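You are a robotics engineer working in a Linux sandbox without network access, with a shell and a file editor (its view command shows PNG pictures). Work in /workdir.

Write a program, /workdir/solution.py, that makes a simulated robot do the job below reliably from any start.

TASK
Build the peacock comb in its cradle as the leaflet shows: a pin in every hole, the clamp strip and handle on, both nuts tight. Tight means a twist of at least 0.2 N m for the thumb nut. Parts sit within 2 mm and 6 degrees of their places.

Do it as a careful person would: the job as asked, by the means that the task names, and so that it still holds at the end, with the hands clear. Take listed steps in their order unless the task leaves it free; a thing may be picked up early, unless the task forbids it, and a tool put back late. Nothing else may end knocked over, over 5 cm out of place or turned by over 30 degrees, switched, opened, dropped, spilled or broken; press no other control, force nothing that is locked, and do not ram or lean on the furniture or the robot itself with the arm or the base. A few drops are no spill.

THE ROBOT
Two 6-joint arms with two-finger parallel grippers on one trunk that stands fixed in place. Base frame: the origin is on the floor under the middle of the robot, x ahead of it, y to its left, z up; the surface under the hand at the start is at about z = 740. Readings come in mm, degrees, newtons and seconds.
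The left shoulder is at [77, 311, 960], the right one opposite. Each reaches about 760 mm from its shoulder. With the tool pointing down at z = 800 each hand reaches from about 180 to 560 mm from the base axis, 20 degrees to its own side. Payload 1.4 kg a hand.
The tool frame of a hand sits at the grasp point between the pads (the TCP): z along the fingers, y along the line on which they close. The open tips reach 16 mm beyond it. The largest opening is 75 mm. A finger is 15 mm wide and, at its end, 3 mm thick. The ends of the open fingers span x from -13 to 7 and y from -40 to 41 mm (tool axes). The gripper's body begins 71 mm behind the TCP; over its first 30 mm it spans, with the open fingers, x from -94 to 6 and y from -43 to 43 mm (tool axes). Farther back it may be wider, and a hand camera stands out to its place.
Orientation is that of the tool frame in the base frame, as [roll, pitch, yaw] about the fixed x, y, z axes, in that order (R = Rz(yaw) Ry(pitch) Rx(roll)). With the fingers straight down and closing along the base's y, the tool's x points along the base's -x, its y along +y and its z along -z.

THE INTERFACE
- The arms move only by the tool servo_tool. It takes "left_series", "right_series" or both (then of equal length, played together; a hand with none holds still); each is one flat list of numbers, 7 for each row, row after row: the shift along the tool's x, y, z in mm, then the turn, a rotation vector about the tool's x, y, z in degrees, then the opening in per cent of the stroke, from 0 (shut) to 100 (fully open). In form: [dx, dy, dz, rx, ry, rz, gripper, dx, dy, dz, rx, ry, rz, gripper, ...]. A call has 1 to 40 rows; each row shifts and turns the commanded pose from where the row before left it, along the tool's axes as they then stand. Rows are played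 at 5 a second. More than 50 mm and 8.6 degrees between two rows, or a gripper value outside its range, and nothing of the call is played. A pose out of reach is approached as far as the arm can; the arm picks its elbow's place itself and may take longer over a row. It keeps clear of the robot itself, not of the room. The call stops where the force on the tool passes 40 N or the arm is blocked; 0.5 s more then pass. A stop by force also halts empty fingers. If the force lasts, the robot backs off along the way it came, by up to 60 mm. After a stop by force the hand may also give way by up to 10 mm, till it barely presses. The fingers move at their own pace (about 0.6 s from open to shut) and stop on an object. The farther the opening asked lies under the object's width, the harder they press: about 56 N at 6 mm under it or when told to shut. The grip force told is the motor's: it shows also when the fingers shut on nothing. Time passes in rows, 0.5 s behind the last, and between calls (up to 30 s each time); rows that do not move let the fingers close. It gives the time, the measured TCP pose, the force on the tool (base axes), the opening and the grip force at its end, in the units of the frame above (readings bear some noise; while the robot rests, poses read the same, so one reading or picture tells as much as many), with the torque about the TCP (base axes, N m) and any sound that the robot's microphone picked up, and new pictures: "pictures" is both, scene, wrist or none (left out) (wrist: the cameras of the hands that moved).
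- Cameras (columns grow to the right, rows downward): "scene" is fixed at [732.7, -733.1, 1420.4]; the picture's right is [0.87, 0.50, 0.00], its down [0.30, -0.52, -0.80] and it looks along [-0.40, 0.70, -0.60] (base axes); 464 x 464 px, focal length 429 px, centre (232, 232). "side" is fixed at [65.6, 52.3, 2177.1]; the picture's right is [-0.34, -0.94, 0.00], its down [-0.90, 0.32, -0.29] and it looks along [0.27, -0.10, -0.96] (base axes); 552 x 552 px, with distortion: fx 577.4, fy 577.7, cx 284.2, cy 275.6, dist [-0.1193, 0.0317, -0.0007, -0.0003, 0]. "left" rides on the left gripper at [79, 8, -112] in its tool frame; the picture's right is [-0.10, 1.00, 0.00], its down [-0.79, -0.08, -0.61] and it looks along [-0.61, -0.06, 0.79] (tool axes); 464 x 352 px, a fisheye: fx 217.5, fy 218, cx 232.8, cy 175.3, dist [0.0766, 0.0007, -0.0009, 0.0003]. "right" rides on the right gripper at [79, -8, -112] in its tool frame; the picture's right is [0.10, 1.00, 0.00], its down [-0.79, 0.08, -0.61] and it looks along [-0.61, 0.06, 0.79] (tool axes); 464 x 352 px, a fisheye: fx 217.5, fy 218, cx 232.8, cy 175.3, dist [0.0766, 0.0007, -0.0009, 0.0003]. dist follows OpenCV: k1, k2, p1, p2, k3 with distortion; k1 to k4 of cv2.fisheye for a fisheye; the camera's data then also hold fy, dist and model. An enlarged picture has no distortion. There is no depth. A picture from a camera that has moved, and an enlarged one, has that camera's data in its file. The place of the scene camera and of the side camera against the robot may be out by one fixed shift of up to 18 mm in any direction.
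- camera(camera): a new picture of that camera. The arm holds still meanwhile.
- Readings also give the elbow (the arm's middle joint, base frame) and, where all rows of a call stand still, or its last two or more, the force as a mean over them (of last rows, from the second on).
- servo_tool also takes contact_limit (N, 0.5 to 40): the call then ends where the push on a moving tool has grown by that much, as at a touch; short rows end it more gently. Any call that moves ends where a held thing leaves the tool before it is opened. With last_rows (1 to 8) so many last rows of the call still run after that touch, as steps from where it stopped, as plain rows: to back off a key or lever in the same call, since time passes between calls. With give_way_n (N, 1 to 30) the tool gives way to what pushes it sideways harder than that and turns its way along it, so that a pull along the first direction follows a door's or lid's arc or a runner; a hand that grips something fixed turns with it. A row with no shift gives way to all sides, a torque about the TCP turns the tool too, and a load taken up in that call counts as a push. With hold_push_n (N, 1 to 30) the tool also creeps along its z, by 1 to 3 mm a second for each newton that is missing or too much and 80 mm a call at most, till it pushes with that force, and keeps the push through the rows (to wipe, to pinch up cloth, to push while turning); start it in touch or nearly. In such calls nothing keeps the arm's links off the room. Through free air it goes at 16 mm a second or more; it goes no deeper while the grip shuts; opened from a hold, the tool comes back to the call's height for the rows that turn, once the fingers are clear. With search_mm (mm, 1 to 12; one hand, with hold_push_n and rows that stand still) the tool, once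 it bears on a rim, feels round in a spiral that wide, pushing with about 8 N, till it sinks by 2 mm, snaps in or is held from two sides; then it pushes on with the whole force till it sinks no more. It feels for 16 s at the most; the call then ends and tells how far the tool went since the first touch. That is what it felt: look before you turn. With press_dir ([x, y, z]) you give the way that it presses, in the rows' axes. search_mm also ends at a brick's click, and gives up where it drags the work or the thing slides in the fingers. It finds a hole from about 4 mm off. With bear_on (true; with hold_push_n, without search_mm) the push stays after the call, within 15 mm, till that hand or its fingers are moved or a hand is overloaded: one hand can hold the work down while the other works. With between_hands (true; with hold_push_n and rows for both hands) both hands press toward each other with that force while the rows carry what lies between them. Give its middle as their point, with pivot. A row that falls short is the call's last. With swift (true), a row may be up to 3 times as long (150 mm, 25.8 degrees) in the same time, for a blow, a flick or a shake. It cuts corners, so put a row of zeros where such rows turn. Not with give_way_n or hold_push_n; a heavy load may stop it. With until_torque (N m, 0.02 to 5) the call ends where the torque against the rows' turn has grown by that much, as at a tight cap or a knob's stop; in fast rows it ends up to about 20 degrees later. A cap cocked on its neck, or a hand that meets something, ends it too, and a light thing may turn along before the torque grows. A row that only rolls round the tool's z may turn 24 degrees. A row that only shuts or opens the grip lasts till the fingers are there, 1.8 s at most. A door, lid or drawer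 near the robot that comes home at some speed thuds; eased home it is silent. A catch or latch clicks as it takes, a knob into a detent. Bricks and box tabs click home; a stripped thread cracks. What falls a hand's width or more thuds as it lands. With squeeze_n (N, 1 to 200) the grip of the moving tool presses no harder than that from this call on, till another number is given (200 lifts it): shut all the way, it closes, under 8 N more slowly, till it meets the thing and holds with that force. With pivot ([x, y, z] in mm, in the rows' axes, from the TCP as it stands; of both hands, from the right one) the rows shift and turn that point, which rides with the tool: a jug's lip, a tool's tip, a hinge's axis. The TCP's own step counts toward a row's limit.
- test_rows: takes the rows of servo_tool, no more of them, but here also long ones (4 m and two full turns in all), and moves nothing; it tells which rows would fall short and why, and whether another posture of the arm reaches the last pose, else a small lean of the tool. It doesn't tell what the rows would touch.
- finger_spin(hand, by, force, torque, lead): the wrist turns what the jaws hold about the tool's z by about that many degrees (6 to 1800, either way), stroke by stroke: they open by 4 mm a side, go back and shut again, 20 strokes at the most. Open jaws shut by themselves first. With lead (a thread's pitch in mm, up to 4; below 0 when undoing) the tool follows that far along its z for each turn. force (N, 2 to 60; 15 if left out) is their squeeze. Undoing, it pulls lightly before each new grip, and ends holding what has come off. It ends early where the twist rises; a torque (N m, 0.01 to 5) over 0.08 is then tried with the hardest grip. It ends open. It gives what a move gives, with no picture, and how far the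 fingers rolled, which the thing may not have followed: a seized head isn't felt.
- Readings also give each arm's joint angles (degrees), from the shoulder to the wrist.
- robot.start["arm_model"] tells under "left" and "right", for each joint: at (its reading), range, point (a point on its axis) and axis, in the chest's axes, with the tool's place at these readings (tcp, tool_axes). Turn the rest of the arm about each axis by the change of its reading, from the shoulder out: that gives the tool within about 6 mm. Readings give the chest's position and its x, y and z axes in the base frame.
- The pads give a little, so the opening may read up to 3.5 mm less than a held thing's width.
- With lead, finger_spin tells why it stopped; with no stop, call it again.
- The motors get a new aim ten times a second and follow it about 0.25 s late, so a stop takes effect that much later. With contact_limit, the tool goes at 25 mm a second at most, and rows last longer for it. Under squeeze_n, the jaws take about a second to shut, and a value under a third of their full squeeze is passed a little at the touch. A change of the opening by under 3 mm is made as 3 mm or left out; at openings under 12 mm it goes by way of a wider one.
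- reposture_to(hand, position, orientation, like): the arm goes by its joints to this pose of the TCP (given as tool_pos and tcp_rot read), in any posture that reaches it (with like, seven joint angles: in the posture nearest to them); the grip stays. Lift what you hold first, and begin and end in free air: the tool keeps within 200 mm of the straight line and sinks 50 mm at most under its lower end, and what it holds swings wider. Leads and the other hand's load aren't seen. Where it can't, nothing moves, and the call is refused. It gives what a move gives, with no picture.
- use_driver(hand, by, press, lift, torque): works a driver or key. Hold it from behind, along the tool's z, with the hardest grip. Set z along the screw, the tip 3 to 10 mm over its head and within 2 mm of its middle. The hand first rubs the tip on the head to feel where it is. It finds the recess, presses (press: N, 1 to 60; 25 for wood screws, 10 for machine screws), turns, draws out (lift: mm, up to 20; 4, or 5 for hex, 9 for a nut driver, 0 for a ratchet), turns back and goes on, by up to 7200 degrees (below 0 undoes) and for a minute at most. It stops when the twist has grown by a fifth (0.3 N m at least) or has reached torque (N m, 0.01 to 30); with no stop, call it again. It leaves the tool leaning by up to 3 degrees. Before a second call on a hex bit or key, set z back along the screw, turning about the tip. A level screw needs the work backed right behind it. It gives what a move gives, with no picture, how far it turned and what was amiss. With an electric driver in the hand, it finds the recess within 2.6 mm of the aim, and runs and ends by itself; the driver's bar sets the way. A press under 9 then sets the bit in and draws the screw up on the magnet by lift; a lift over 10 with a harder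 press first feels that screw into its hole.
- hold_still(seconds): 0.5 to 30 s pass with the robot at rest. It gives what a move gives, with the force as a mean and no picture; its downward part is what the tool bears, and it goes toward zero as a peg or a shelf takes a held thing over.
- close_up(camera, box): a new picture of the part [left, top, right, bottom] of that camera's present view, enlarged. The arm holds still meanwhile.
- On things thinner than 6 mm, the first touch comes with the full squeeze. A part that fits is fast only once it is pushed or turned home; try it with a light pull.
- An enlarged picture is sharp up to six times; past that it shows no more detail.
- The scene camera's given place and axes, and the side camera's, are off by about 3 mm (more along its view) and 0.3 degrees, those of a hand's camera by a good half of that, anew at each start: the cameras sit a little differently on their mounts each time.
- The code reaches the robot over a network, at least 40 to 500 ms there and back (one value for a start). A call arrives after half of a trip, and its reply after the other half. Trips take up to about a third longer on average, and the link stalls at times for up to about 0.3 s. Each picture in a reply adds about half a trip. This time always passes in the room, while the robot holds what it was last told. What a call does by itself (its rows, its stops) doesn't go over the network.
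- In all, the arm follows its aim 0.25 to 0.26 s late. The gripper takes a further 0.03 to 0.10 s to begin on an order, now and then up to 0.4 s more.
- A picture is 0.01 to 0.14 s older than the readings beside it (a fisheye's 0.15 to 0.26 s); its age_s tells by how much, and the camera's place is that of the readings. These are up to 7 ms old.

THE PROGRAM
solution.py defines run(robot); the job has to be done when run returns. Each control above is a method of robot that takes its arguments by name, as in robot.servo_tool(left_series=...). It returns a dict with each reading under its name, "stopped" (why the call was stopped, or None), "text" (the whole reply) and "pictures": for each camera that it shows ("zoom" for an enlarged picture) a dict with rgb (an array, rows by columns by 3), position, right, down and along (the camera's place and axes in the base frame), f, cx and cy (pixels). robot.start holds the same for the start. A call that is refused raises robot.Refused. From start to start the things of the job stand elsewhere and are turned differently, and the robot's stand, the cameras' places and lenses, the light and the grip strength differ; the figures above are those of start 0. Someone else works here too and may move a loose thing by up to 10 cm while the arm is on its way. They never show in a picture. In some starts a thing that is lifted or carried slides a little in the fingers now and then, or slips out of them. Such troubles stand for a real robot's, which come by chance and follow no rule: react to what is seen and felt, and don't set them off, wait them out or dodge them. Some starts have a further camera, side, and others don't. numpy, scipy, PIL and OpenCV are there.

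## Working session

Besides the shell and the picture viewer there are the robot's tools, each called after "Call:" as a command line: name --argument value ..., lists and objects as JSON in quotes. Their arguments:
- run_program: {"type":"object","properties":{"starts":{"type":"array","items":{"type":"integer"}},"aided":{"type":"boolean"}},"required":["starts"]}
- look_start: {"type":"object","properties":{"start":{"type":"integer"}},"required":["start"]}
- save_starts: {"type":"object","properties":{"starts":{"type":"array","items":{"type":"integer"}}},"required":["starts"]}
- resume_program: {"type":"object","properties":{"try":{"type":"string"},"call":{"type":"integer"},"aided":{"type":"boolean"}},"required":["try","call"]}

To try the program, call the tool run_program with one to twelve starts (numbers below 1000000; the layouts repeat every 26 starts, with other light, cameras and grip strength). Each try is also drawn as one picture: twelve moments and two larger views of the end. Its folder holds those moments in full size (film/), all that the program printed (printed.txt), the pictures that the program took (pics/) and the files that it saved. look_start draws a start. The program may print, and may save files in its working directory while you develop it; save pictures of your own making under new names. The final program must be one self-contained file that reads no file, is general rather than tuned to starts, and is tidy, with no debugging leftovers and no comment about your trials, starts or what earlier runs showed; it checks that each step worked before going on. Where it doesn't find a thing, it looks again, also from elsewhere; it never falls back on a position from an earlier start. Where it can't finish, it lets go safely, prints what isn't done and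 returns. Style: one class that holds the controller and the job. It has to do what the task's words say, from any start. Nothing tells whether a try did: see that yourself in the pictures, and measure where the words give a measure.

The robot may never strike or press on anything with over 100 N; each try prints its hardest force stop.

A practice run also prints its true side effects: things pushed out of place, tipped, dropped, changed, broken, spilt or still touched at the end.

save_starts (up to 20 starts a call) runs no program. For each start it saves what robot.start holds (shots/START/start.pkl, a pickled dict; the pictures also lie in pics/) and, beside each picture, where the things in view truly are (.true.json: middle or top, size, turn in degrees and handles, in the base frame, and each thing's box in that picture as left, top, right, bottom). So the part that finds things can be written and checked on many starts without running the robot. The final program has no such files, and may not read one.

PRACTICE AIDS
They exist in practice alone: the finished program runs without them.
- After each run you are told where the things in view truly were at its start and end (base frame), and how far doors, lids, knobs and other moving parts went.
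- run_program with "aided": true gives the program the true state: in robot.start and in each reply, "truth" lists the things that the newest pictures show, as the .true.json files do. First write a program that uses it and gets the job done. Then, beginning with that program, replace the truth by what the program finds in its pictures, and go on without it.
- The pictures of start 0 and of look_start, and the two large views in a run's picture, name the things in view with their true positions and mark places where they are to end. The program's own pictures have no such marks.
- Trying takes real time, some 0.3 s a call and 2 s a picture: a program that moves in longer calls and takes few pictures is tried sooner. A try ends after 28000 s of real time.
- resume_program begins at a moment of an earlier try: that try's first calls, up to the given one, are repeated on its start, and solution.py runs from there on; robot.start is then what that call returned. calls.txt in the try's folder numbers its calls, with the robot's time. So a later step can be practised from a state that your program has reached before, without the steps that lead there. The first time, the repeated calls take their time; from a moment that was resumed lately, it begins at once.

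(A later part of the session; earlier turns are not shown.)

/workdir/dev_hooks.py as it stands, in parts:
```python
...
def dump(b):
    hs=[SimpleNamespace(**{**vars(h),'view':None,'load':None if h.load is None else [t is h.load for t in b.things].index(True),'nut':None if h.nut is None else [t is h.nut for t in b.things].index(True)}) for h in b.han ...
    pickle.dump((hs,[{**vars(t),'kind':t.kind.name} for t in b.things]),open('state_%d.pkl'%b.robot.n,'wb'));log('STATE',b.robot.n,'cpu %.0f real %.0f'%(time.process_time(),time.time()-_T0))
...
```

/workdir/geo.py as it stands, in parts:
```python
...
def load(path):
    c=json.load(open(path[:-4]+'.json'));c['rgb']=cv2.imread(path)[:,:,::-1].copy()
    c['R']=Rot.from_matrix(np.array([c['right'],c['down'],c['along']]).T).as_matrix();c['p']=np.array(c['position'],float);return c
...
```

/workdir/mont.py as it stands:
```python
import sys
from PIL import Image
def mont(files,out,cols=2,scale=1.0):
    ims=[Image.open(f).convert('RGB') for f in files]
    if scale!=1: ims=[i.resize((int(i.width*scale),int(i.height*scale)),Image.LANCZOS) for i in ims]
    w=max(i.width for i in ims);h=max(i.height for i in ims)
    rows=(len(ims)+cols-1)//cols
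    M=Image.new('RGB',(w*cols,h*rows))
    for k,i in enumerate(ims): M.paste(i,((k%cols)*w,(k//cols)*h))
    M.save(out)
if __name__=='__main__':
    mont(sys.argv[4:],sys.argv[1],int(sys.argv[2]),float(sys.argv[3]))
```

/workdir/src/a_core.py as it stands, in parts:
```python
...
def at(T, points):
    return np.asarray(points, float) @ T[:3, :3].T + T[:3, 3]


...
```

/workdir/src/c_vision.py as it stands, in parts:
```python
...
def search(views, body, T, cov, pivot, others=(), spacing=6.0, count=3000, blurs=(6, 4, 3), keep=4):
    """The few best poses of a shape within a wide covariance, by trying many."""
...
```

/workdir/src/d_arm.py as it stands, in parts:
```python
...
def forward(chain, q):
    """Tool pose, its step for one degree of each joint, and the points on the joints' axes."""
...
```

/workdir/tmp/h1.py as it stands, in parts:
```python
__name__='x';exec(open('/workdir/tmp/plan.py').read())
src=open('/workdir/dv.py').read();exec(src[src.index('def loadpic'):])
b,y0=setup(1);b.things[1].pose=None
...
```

Call:
run_program --starts '[0]' --aided true

```text
start 0: the program ran to its end; ended at 91 s after 261 calls; force stops 0; side effects: none; picture: runs/026_start0/film.png
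truly, at the start (base frame, mm): comb pin middle [531.0, 180.0, 788.0], turned -90.0 degrees; comb pin middle [531.0, 222.0, 788.0], turned -90.0 degrees; comb pin middle [531.0, 264.0, 788.0], turned -90.0 degrees; comb pin middle [531.0, 306.0, 788.0], turned -90.0 degrees; comb pin middle [531.0, -220.0, 788.0], turned -90.0 degrees; comb pin middle [531.0, -262.0, 788.0], turned -90.0 degrees; comb pin middle [531.0, -304.0, 788.0], turned -90.0 degrees; comb pin middle [531.0, -346.0, 788.0], turned -90.0 degrees; clamp strip middle [406.0, 180.0, 765.0], turned -90.0 degrees; comb handle middle [406.0, -220.0, 775.0], turned -90.0 degrees; thumb nut middle [428.0, -66.0, 760.0], turned 125.0 degrees; thumb nut middle [456.0, -192.0, 760.0], turned -65.0 degrees
truly, at the end (base frame, mm): comb pin middle [531.0, 180.0, 788.0], turned -90.0 degrees; comb pin middle [531.0, 222.0, 788.0], turned -90.0 degrees; comb pin middle [531.0, 264.0, 788.0], turned -90.0 degrees; comb pin middle [531.0, 306.0, 788.0], turned -90.0 degrees; comb pin middle [531.0, -220.0, 788.0], turned -90.0 degrees; comb pin middle [531.0, -262.0, 788.0], turned -90.0 degrees; comb pin middle [531.0, -304.0, 788.0], turned -90.0 degrees; comb pin middle [531.0, -346.0, 788.0], turned -90.0 degrees; clamp strip middle [406.0, 180.0, 765.0], turned -90.0 degrees; comb handle middle [406.0, -220.0, 775.0], turned -90.0 degrees; thumb nut middle [428.0, -66.0, 760.0], turned 125.0 degrees; thumb nut middle [456.0, -192.0, 760.0], turned -65.0 degrees; comb bar middle [511.0, -20.0, 821.0], turned -90.0 degrees; kit board middle [481.0, -20.0, 773.0], turned -90.0 degrees; leaflet middle [774.0, 61.0, 873.0], turned -90.0 degrees
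```

```bash
cd /workdir; head -c 900 runs/026_start0/dev.txt | tail -c 600; cat > tmp/pr.py <<'E'
exec(open('/workdir/dv.py').read())
import re,collections
chain,out=pickle.load(open('runs/026_start0/probe.pkl','rb'))
print(collections.Counter(re.sub(r'[\d.]+','N',t)[:150] for p,t in out).most_common(8))
B=[];F=[]
for p,t in out:
    m=re.search(r"rows? (\d+)[^;]*?: the arm would meet the robot's body",t)
    if m: B.append(p[int(m.group(1))-1]);F+=list(p[:max(0,int(m.group(1))-2)][::-3])
    elif 'short' not in t: F+=list(p[::-3])
print(len(B),len(F));pickle.dump((chain,B,F),open('tmp/pr.pkl','wb'))
for q in B[:30]:
    T,_,pts=forward(chain,q);print(q.round(),'wr',pts[3].round(),pts[4].round(),'tcp',T[:3,3].round(),'cam',at(T,(79,0,-112)).round(),'body',at(T,(-94,0,-85)).round())
E
python3 tmp/pr.py; python3 mont.py tmp/a.png 3 0.7 runs/025_start0/v{123,124,126}_thumb_nut.jpg
```

```text
vel room 20.0
      MOVED thumb nut [456.0, -192.0, 760.0] -65.0 0
#1 l t8 rows 20 at [-110.5  120.6  927.8] err [-1.2 -0.2 -2.2  0.4  0.4 -0.2] dq [ 62.7   9.4   8.1 -42.1   1.6  36.9] F [-0.2, 0.1, 0.8] [0.0, 0.05, -0.04] gap 75.1 0.0
every row is in reach
every row is in reach
every row is in reach
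left hand would fall short: row 28, 29, 30, 31, 32, 33, 34, 35, 36 (row 28: the arm would meet the robot's body; short by 6.0 mm and 4.0 degrees; no clear posture reaches the last pose from here; it does with the tool turned by [20.0, 22.0, 3.0] degrees about the base axes)
every row is in reach
[('every row is in reach', 184), ("left hand would fall short: row N, N, N, N (row N: the arm would meet the robot's body; short by N mm and N degrees; no clear posture reaches the last", 10), ("left hand would fall short: row N, N (row N: the arm would meet the robot's body; short by N mm and N degrees; no clear posture reaches the last pose ", 9), ("left hand would fall short: row N, N, N, N, N, N (row N: the arm would meet the robot's body; short by N mm and N degrees; no clear posture reaches th", 8), ("left hand would fall short: row N, N, N, N, N, N, N, N, N (row N: the arm would meet the robot's body; short by N mm and N degrees; no clear posture r", 6), ("left hand would fall short: row N (row N: the arm would meet the robot's body; short by N mm and N degrees; no clear posture reaches the last pose fro", 6), ("left hand would fall short: row N, N, N, N, N (row N: the arm would meet the robot's body; short by N mm and N degrees; no clear posture reaches the l", 6), ("left hand would fall short: row N, N, N (row N: the arm would meet the robot's body; short by N mm and N degrees; no clear posture reaches the last po", 6)]
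76 2963
[ 68.   8. 141.  -2. 112. -85.] wr [ 148.   84. 1043.] [ 176.   16. 1003.] tcp [286.  19. 864.] cam [285. 103. 973.] body [169. -10. 905.]
[ 66.  22. 123.  10. 107.  11.] wr [ 186.   18. 1039.] [214. -43. 989.] tcp [249. -22. 808.] cam [160.  63. 867.] body [261. -67. 926.]
[ 69.  34. 117.  36. 121. -27.] wr [178. -16. 993.] [188. -44. 914.] tcp [251.  81. 793.] cam [206. 123. 915.] body [208. -31. 833.]
[ 69.  18. 133. -12. 129.   5.] wr [ 156.   44. 1025.] [184. -30. 995.] tcp [286. -16. 840.] cam [176.  64. 852.] body [251. -55. 956.]
[ 77.  27. 104.  43. 109. -51.] wr [ 141.  -55. 1077.] [ 152. -100. 1007.] tcp [225. -30. 856.] cam [232.  35. 976.] body [ 142. -103.  917.]
[ 74.  36. 110.  23. 122. -41.] wr [ 160.  -47. 1006.] [175. -98. 941.] tcp [269. -22. 803.] cam [233.  53. 912.] body [ 192. -108.  855.]
[ 63.  19. 124.  39. 112. -72.] wr [ 198.   32. 1049.] [215.   0. 974.] tcp [278.  99. 838.] cam [294. 128. 971.] body [190.  19. 882.]
[ 54.  48. 143. -28. 149. -47.] wr [194. 118. 883.] [228.  71. 823.] tcp [327. 205. 748.] cam [225. 232. 836.] body [278.  88. 752.]
[ 65.  55.  74.  76. 141.  95.] wr [ 255. -121. 1004.] [ 257. -125.  920.] tcp [312.   0. 810.] cam [192. -67. 815.] body [324. -44. 928.]
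[ 68.  18. 125.  16. 125.  41.] wr [ 169.   23. 1055.] [ 192.  -36. 1001.] tcp [255.   0. 832.] cam [127.  34. 868.] body [267. -24. 956.]
[ 65.   9. 140.  19. 123.  16.] wr [ 160.   83. 1043.] [183.  33. 980.] tcp [236. 110. 819.] cam [125. 160. 882.] body [242.  37. 923.]
[ 64.   8. 134.  24. 103. -77.] wr [ 170.   70. 1065.] [ 194.   19. 1002.] tcp [260.  64. 842.] cam [285. 128. 960.] body [165.  12. 908.]
[ 28.  48. 162. -67. 149. -93.] wr [188. 233. 894.] [256. 198. 859.] tcp [332. 344. 798.] cam [242. 329. 900.] body [292. 228. 767.]
[-31.  -0. 158.  -6.  80.  17.] wr [ 203.  385. 1020.] [264. 420. 974.] tcp [289. 388. 793.] cam [188. 322. 858.] body [303. 445. 905.]
[ 74.  33. 106.  29. 118. -28.] wr [ 165.  -55. 1033.] [ 179. -106.  968.] tcp [257. -30. 818.] cam [213.  51. 918.] body [ 201. -121.  887.]
[ 60.  -1. 152. -23. 114.   6.] wr [ 154.  139. 1037.] [ 196.   68. 1021.] tcp [284.  42. 860.] cam [175. 124. 861.] body [260.  33. 984.]
[ 61.  -6. 153.  -3. 121.  31.] wr [ 146.  145. 1051.] [ 183.   79. 1015.] tcp [254.  86. 844.] cam [125. 128. 866.] body [256.  78. 971.]
[ 67.  36. 106.  21.  93. -73.] wr [ 206.  -45. 1019.] [ 230. -100.  960.] tcp [276. -78. 789.] cam [317.   1. 892.] body [ 191. -118.  873.]
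[ 77.  31. 116.  -0. 126. -72.] wr [ 137.  -30. 1012.] [ 154. -102.  972.] tcp [285. -87. 849.] cam [259.   3. 949.] body [ 169. -130.  880.]
[ 63.  43. 137. -26. 128. -49.] wr [177.  69. 906.] [207.  10. 856.] tcp [314.  81. 726.] cam [250. 160. 818.] body [239.  -9. 774.]
[ 61.   8. 143.   5. 124.  13.] wr [ 170.  101. 1037.] [202.  43. 985.] tcp [268.  98. 821.] cam [150. 152. 865.] body [266.  40. 934.]
[ 54.  -4. 157. -27. 110.  46.] wr [ 158.  164. 1034.] [ 206.   96. 1022.] tcp [284.  36. 868.] cam [150.  65. 873.] body [285.  92. 981.]
[ 60.  53. 125.  14. 105. -16.] wr [207.  41. 877.] [218.  21. 796.] tcp [211. 147. 660.] cam [178. 186. 787.] body [221.  33. 714.]
[ 67.  21. 123.  45. 126.   6.] wr [ 181.   18. 1046.] [192.  -8. 966.] tcp [238. 124. 844.] cam [145. 155. 940.] body [240.  12. 903.]
[ 75.  26. 111.  19. 107. -32.] wr [ 153.  -36. 1059.] [ 170.  -99. 1007.] tcp [236. -72. 837.] cam [213.  36. 919.] body [ 179. -136.  930.]
[-34.   4. 152.   0.  59.   0.] wr [ 221.  409. 1026.] [276. 446. 975.] tcp [309. 366. 810.] cam [185. 351. 865.] body [331. 434. 915.]
[ 70.  45.  82.  50. 148.  49.] wr [ 207. -114. 1044.] [ 221. -154.  972.] tcp [317. -53. 854.] cam [180. -46. 859.] body [ 303. -119.  961.]
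[-50.  42. 133.  12.  37.  -1.] wr [241. 512. 918.] [260. 535. 840.] tcp [299. 377. 750.] cam [185. 382. 825.] body [313. 497. 790.]
[-60.  47. 134.  32.  24.  -1.] wr [195. 532. 892.] [191. 524. 809.] tcp [268. 355. 799.] cam [159. 372. 880.] body [251. 479. 776.]
[ 60.  41.  94.  38. 113.  55.] wr [ 264.  -53. 1028.] [288. -94. 959.] tcp [293. -40. 786.] cam [177. -45. 858.] body [346. -56. 900.]
```

View /workdir/tmp/a.png

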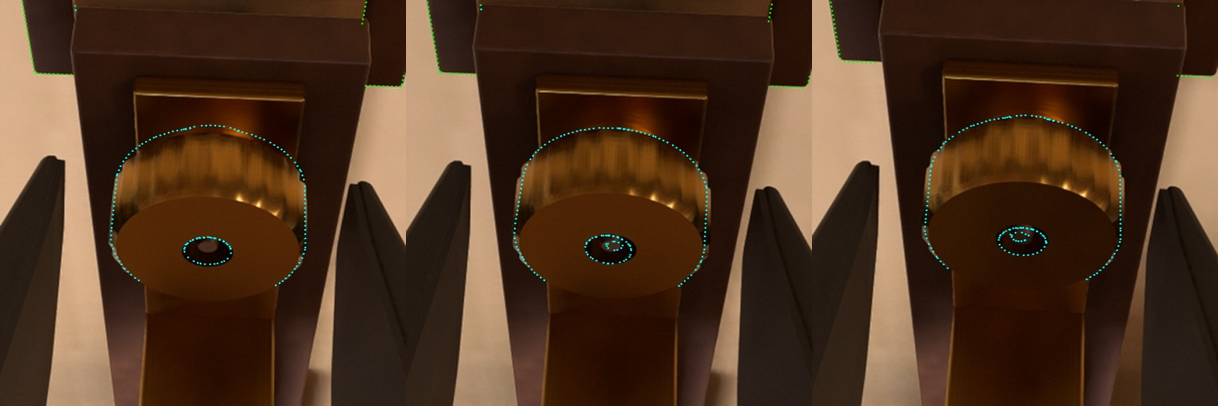

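```bash
cd /workdir; ls; wc -l src/*.py dev_hooks.py; cat mk.sh
```

```text
__pycache__
base.py
dev_hooks.py
dv.py
exp
geo.py
kin.py
mk.sh
mont.py
old
pics
runs
shots
show.sh
solution.py
src
start0
sub.py
tmp
  155 src/a_core.py
  141 src/b_kit.py
  287 src/c_vision.py
  111 src/d_arm.py
  270 src/e_ctrl.py
  493 src/f_job.py
   77 dev_hooks.py
 1534 total
#!/bin/bash
# mk.sh [experiment file]: builds solution.py with dev hooks; mk.sh final: without
cd /workdir
if [ "$1" = final ]; then cat src/*.py | grep -vE '^\s*(log|snap|dump)\(' > solution.py; else cat src/*.py $1 dev_hooks.py > solution.py; fi
python3 -m py_compile solution.py && wc -l solution.py
```

```bash
cd /workdir; cat src/a_core.py src/b_kit.py
```

```text
"""Builds the peacock comb: eight pins, the clamp strip, the handle and two thumb nuts.

The arms' readings are too coarse for this, so the hand cameras are used as the measure: shapes of
the kit are fitted to the edges in their pictures. All poses are 4 x 4 matrices in mm. The kit frame
has its origin on the floor under the middle of the comb bar, y along the bar and z up.
"""
from contextlib import suppress
from functools import lru_cache
from itertools import product
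from types import SimpleNamespace

import cv2
import numpy as np
from scipy.spatial import ConvexHull
from scipy.spatial.distance import cdist
from scipy.spatial.transform import Rotation

X, Y, Z = np.eye(3)
DEG = np.pi / 180


# ---------------------------------------------------------------- poses

def unit(v):
    return v / (np.linalg.norm(v, axis=-1, keepdims=True) + 1e-12)


def frame(p=(0, 0, 0), R=None):
    T = np.eye(4)
    T[:3, 3] = p
    if R is not None:
        T[:3, :3] = R
    return T


def spin(vector):
    """Rotation matrix of a rotation vector in degrees."""
    return Rotation.from_rotvec(np.asarray(vector, float) * DEG).as_matrix()


def turn_of(R):
    """Rotation vector, in degrees, of a rotation matrix."""
    return Rotation.from_matrix(R).as_rotvec() / DEG


def inv(T):
    return frame(-T[:3, :3].T @ T[:3, 3], T[:3, :3].T)


def at(T, points):
    return np.asarray(points, float) @ T[:3, :3].T + T[:3, 3]


def nudge(step, pivot):
    """The motion that turns by step[3:] about the pivot and shifts by step[:3]."""
    R = spin(step[3:])
    return frame(pivot + step[:3] - R @ pivot, R)


def between(A, B, pivot):
    """The step that takes pose A to pose B, about the pivot."""
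    D = B @ inv(A)
    return np.r_[at(D, pivot) - pivot, turn_of(D[:3, :3])]


def lean(heading, pitch):
    """Tool axes with the fingers pitched from straight down toward the heading."""
    return spin(Z * heading) @ spin(-Y * pitch) @ np.diag([-1.0, 1.0, -1.0])


def spread(shift, turn, axes=np.eye(3)):
    """Covariance of a step with these deviations along and about the given axes."""
    A = np.kron(np.eye(2), axes)
    return A @ np.diag(np.r_[np.broadcast_to(shift, 3), np.broadcast_to(turn, 3)] ** 2) @ A.T


# ---------------------------------------------------------------- shapes

UNKNOWN, MAPLE, PLY, TABLE, WALNUT, HOLE, RED, BRASS, STEEL, ROBOT = range(10)
SHADE = np.array([0, 1, 1, -1, -1, -1, -1, 0, 0, -1])


def solid(points, material, flank=None):
    """A convex solid: its face planes with their materials, and its edges cut into short pieces."""
    points = np.asarray(points, float)
    hull = ConvexHull(points)
    pieces = []
    for i, (corners, others) in enumerate(zip(hull.simplices, hull.neighbors)):
        for k, j in enumerate(others):
            m, n = hull.equations[i, :3], hull.equations[j, :3]
            if i < j and m @ n < 0.9999:
                a, b = points[np.delete(corners, k)]
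                cuts = np.linspace(a, b, int(np.linalg.norm(b - a) / 6) + 2)
                pieces += [(p, q, m, n) for p, q in zip(cuts, cuts[1:])]
    middle = (points.min(0) + points.max(0)) / 2
    planes = np.unique(hull.equations.round(5), axis=0)
    return SimpleNamespace(planes=planes, edges=np.array(pieces), points=points,
                           middle=middle, radius=np.linalg.norm(points - middle, axis=1).max(),
                           materials=np.where(planes[:, 2] > 0.9, material, flank or material))


def block(xs, ys, zs, material, flank=None):
    return solid([(x, y, z) for x in xs for y in ys for z in zs], material, flank)


def turned(profile, material, place=(0, 0, 0), axes=np.eye(3), sides=24):
    """A convex solid of revolution from (radius, height) pairs."""
    angles = np.arange(sides) * 2 * np.pi / sides
    grow = 2 / (1 + np.cos(np.pi / sides))
    points = [(grow * r * np.cos(a), grow * r * np.sin(a), z) for r, z in profile for a in angles]
    return solid(at(frame(place, axes), points), material)


def shape(solids):
    edges, points = np.concatenate([s.edges for s in solids]), np.concatenate([s.points for s in solids])
    return SimpleNamespace(solids=solids, edges=edges, points=points, marks=np.unique(np.r_[points, edges[:, 0]], axis=0),
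                           low=points.min(0), high=points.max(0))


def clearance(body, T, scene, least=20.0):
    """The least distance from a shape to the (shape, pose) pairs, if under the given one."""
    for other, S in scene:
        M = inv(S) @ T
        for a, b, motion in ((body, other, M), (other, body, inv(M))):
            marks = at(motion, a.marks)
            marks = marks[((marks > b.low - 20) & (marks < b.high + 20)).all(1)]
            for s in b.solids if len(marks) else ():
                least = min(least, (marks @ s.planes[:, :3].T + s.planes[:, 3]).max(1).min())
    return least


def cast(origin, rays, scene):
    """Distance, material and face normal where each ray first meets the (shape, pose) pairs."""
    reach = np.full(len(rays), np.inf)
    material = np.zeros(len(rays), int)
    normal = np.zeros((len(rays), 3))
    for body, T in scene:
        o, d = at(inv(T), origin), rays @ T[:3, :3]
        for s in body.solids:
            c = s.middle - o
            near = np.flatnonzero(c @ c - (d @ c) ** 2 < s.radius ** 2)
            if not len(near):
                continue
            slope = d[near] @ s.planes[:, :3].T + 1e-12
            t = -(s.planes[:, :3] @ o + s.planes[:, 3]) / slope
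            entries = np.where(slope < 0, t, -np.inf)
            enter = entries.max(1)
            hit = (enter < np.where(slope > 0, t, np.inf).min(1)) & (enter > 0) & (enter < reach[near])
            reach[near[hit]] = enter[hit]
            face = entries[hit].argmax(1)
            material[near[hit]] = s.materials[face]
            normal[near[hit]] = s.planes[face, :3] @ T[:3, :3].T
    return reach, material, normal


# ---------------------------------------------------------------- the kit's measures

TABLE_TOP, BOARD_TOP, BAR_TOP, STUD_TOP = 740.0, 753.0, 808.8, 846.3
RACK_TOP = 807.0
BOARD_X, BOARD_Y, TABLE_EDGE = (-180.0, 119.6), (-410.0, 410.0), -240.0
SIDES = {'left': 1, 'right': -1}
NEAR_ROW = [(-11.0, y) for y in (77.0, 33.0, -11.0, -55.0)]
FAR_ROW = [(11.0, y) for y in (-77.0, -33.0, 11.0, 55.0)]
RACK_X, RACK_Y = 20.0, (200.0, 242.0, 284.0, 326.0)
STUD_Y = 108.0
PIN_HEAD, PIN_SHANK = 12.0, 50.0
STRIP_THICK, FOOT_THICK, NUT_HIGH, NUT_WIDE = 8.0, 3.0, 15.0, 26.0
GRIP_HEIGHT = 34.0
STRIP_SEAT = BAR_TOP + PIN_HEAD
HANDLE_SEAT = STRIP_SEAT + STRIP_THICK
NUT_SEAT = HANDLE_SEAT + FOOT_THICK
THREAD_TOP, THREAD_PITCH = 838.0, 1.0
NUT_CLEAR = 38.0
SNUG, TIGHT = 0.12, 0.28
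LOOKOUTS = [((-190, 190, 1000), -8, 16), ((-70, 300, 1000), -20, 22), ((-200, 90, 930), 10, 10), ((-150, 400, 950), -30, 16)]


def bore(radius, x, y, z):
    return turned([(radius, -0.02), (radius, 0.02)], HOLE, (x, y, z), sides=16)


def kit_shape():
    solids = [block(BOARD_X, BOARD_Y, (TABLE_TOP, BOARD_TOP), PLY, TABLE),
              block((-21, 21), (-125, 125), (795, BAR_TOP), MAPLE)]
    for s in (1, -1):
        solids += [block((-30, 30), (94 * s, 136 * s), (BOARD_TOP, 795), WALNUT),
                   block((-30, 30), (125.5 * s, 136 * s), (795, 803.7), WALNUT),
                   block((-30, -21.5), (94 * s, 125.5 * s), (795, 803.7), WALNUT),
                   block((21.5, 30), (94 * s, 125.5 * s), (795, 803.7), WALNUT),
                   block((8, 32), (175 * s, 351 * s), (793, RACK_TOP), WALNUT),
                   block((8, 32), (175 * s, 185 * s), (BOARD_TOP, 793), WALNUT),
                   block((8, 32), (341 * s, 351 * s), (BOARD_TOP, 793), WALNUT),
                   turned([(3, BAR_TOP), (3, 841.5), (1, STUD_TOP)], STEEL, (0, STUD_Y * s, 0), sides=16)]
    return shape(solids)


def finger_solids(gap, sections):
    """Both fingers between cross-sections, each given as its z, its front x and its thickness there."""
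    def corners(side, z, front, thick):
        back = -7.1 - 0.79 * (15.3 - z)
        return [(x, side * (y + gap / 2), z) for x, t in ((front, thick), (back, min(thick, 2))) for y in (0, t)]
    return [solid([c for section in part for c in corners(side, *section)], ROBOT) for side in (1, -1) for part in sections]


FINGER_END = [(16.1, 5.2, 1.1), (12, 7.3, 1.8), (-14.1, 7.3, 6.33)]
FINGER_ROOT = [(-14.1, 7.3, 6.33), (-66, 7.3, 28)]


@lru_cache(maxsize=None)
def hand_shape(gap):
    """The fingers, the gripper's body, the wrist and the camera, in the tool frame."""
    return shape(finger_solids(gap, (FINGER_END, FINGER_ROOT))
                 + [block((-94, 6), (-48, 48), (-101, -66), ROBOT), block((-78, -10), (-34, 34), (-200, -101), ROBOT),
                    block((6, 93), (-22, 22), (-132, -97), ROBOT)])


KIT = kit_shape()
COMB = shape(KIT.solids[1:])
DESK = shape([block((TABLE_EDGE, 500), (-700, 700), (700, TABLE_TOP), TABLE)])
PIN = shape([turned([(6, 0), (6, PIN_HEAD - 0.7), (5.3, PIN_HEAD)], BRASS),
             turned([(0.25, -PIN_SHANK), (1, 4 - PIN_SHANK), (1, 0)], STEEL, sides=12)])
STRIP = shape([block((-19, 19), (-125, 125), (0, STRIP_THICK), WALNUT)]
              + [bore(3.75, 0, STUD_Y * s, STRIP_THICK) for s in (1, -1)])
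HANDLE = shape([block((-11, 11), (63 * s, 121 * s), (0, FOOT_THICK), BRASS) for s in (1, -1)]
               + [block((-11, 11), (63 * s, 66 * s), (FOOT_THICK, 44), BRASS) for s in (1, -1)]
               + [turned([(7, -63), (10, -35), (10.7, 0), (10, 35), (7, 63)], RED, (0, 0, GRIP_HEIGHT), spin(X * 90))]
               + [bore(3.5, 0, STUD_Y * s, FOOT_THICK) for s in (1, -1)])
NUT = shape([turned([(12.8, 5), (12.8, NUT_HIGH - 1), (12.2, NUT_HIGH)], BRASS, sides=32), turned([(7.5, 0), (7.5, 5)], BRASS),
             bore(3.1, 0, 0, NUT_HIGH)])


def ground(points):
    x, y = points[..., 0], points[..., 1]
    return np.where((x > BOARD_X[0]) & (x < BOARD_X[1]) & (np.abs(y) < BOARD_Y[1]), BOARD_TOP, TABLE_TOP)


def grip(point, pad, heading, pitch, roll=0.0):
    """The tool's pose against a thing when the pad point (tool frame) lies at its point."""
    R = spin(Y * roll) @ lean(heading, pitch)
    return frame(point - R @ np.asarray(pad, float), R)


def way_out(T):
    """The way up between the jaws of a tool at this pose."""
    return unit(Z - T[2, 1] * T[:3, 1])


def tilted(*tilts):
    """Turns of a part, from pairs of a tilt and the number of directions in which it is wanted."""
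    return [spin(Z * a) @ spin(Y * tilt) for tilt, count in tilts for a in np.arange(count) * 360 / count]


def lying(kind, R, place):
    """The pose of a part, turned so, with its middle over a place and its lowest point level with it."""
    return frame(place - np.r_[(R @ kind.middle)[:2], (kind.body.points @ R[2]).min()], R)


# What is known of each kind of part.
#   material, middle, size: the patch that shows best     rests: how it may be found lying
#   width, opening: the jaws on it and round it           turns: the turns that leave it the same
#   grips, spare_grips: holds with their costs, for putting it in place and for laying it down anew
#   lays, leeway: how to lay it down (the last resort second), and tilts from which it falls that way
#   entry, leads: its height when it meets the comb, and the points that meet it
STUDS = np.array([(0, STUD_Y * s, 0) for s in (1, -1)])
ENDWISE, ALL_ROUND = tilted((0, 2)), tilted((0, 24))
PAD = np.array([1, 0, 11.5])
PINS = SimpleNamespace(
    name='pin', body=PIN, material=BRASS, middle=Z * 6, size=(13, 13), rests=tilted((84, 24), (180, 1)),
    width=12, opening=26, turns=ALL_ROUND, round=True, entry=BAR_TOP + PIN_SHANK, leads=np.array([-Z * PIN_SHANK]),
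    grips=[(((p - 36) / 12) ** 2, grip(Z * 7.5, (1.5, 0, 12), 0, p)) for p in range(24, 73, 6)],
    spare_grips=[(0, grip(Z * 6.5, (1.5, 0, 12), 0, p)) for p in range(-165, 181, 15)],
    lays=(tilted((84, 12)), []), leeway=(0, 15, -15, 30, -30))
STRIPS = SimpleNamespace(
    name='clamp strip', body=STRIP, material=WALNUT, middle=Z * 4, size=(246, 38), rests=tilted((0, 1)),
    width=38, opening=54, turns=ENDWISE, round=False, entry=STUD_TOP, leads=STUDS,
    grips=[(((p - 24) / 12) ** 2 + (y / 20) ** 2 + (d - 9) / 2, grip((0, y, 4), (0, 0, d), -90, p))
           for p in range(12, 49, 6) for y in (0, 15, 30) for d in (9, 13, 15)],
    spare_grips=[((y / 20) ** 2 + (d - 9) / 2, grip((0, y, 4), (0, 0, d), -90, p))
                 for p in range(-12, 49, 12) for y in (-40, 0, 40) for d in (9, 13, 15)],
    lays=([spin(Z * a) for a in (-15, 0, 15)], []), leeway=(0,))
HANDLES = SimpleNamespace(
    name='handle', body=HANDLE, material=RED, middle=Z * GRIP_HEIGHT, size=(124, 20),
    rests=tilted((0, 1), (25, 2), (65, 2), (90, 2), (115, 2)),
    width=20, opening=38, turns=ENDWISE, round=False, entry=STUD_TOP, leads=STUDS,
    grips=[(((p - 24) / 12) ** 2 + (y / 20) ** 2 + (r / 20) ** 2, grip((0, y, GRIP_HEIGHT), (0, 0, 6), -90, p, r))
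           for p in range(12, 49, 6) for y in (0, 15) for r in (-30, -15, 0, 15, 30)],
    spare_grips=[((d - 6) / 4 + (p / 30) ** 2, grip(Z * GRIP_HEIGHT, (0, 0, d), -90, p, r))
                 for p in (-12, 0, 15, 30) for r in range(-140, 141, 10) for d in (6, 11)],
    lays=([spin(Z * a) for a in (-20, 0, 20)], tilted((90, 2))), leeway=(0, 6, -6, 12, -12))
NUTS = SimpleNamespace(
    name='thumb nut', body=NUT, material=BRASS, middle=Z * 9, size=(24, 24),
    rests=tilted((0, 1), (25, 6), (50, 10), (90, 12), (135, 6), (180, 1)),
    width=25.6, opening=42, turns=ALL_ROUND, round=True, entry=STUD_TOP, leads=np.zeros((1, 3)),
    grips=[(((p - 22) / 12) ** 2, grip(Z * 10, PAD, 0, p)) for p in range(16, 66, 6)],
    spare_grips=[(d / 2, grip(Z * 10, PAD + Z * d, 0, p)) for p in range(-176, 180, 8) for d in (0, 2.5)],
    lays=(tilted((0, 1)), tilted((90, 4))), leeway=(0, 8, -8, 16, -16, 24, -24))
```

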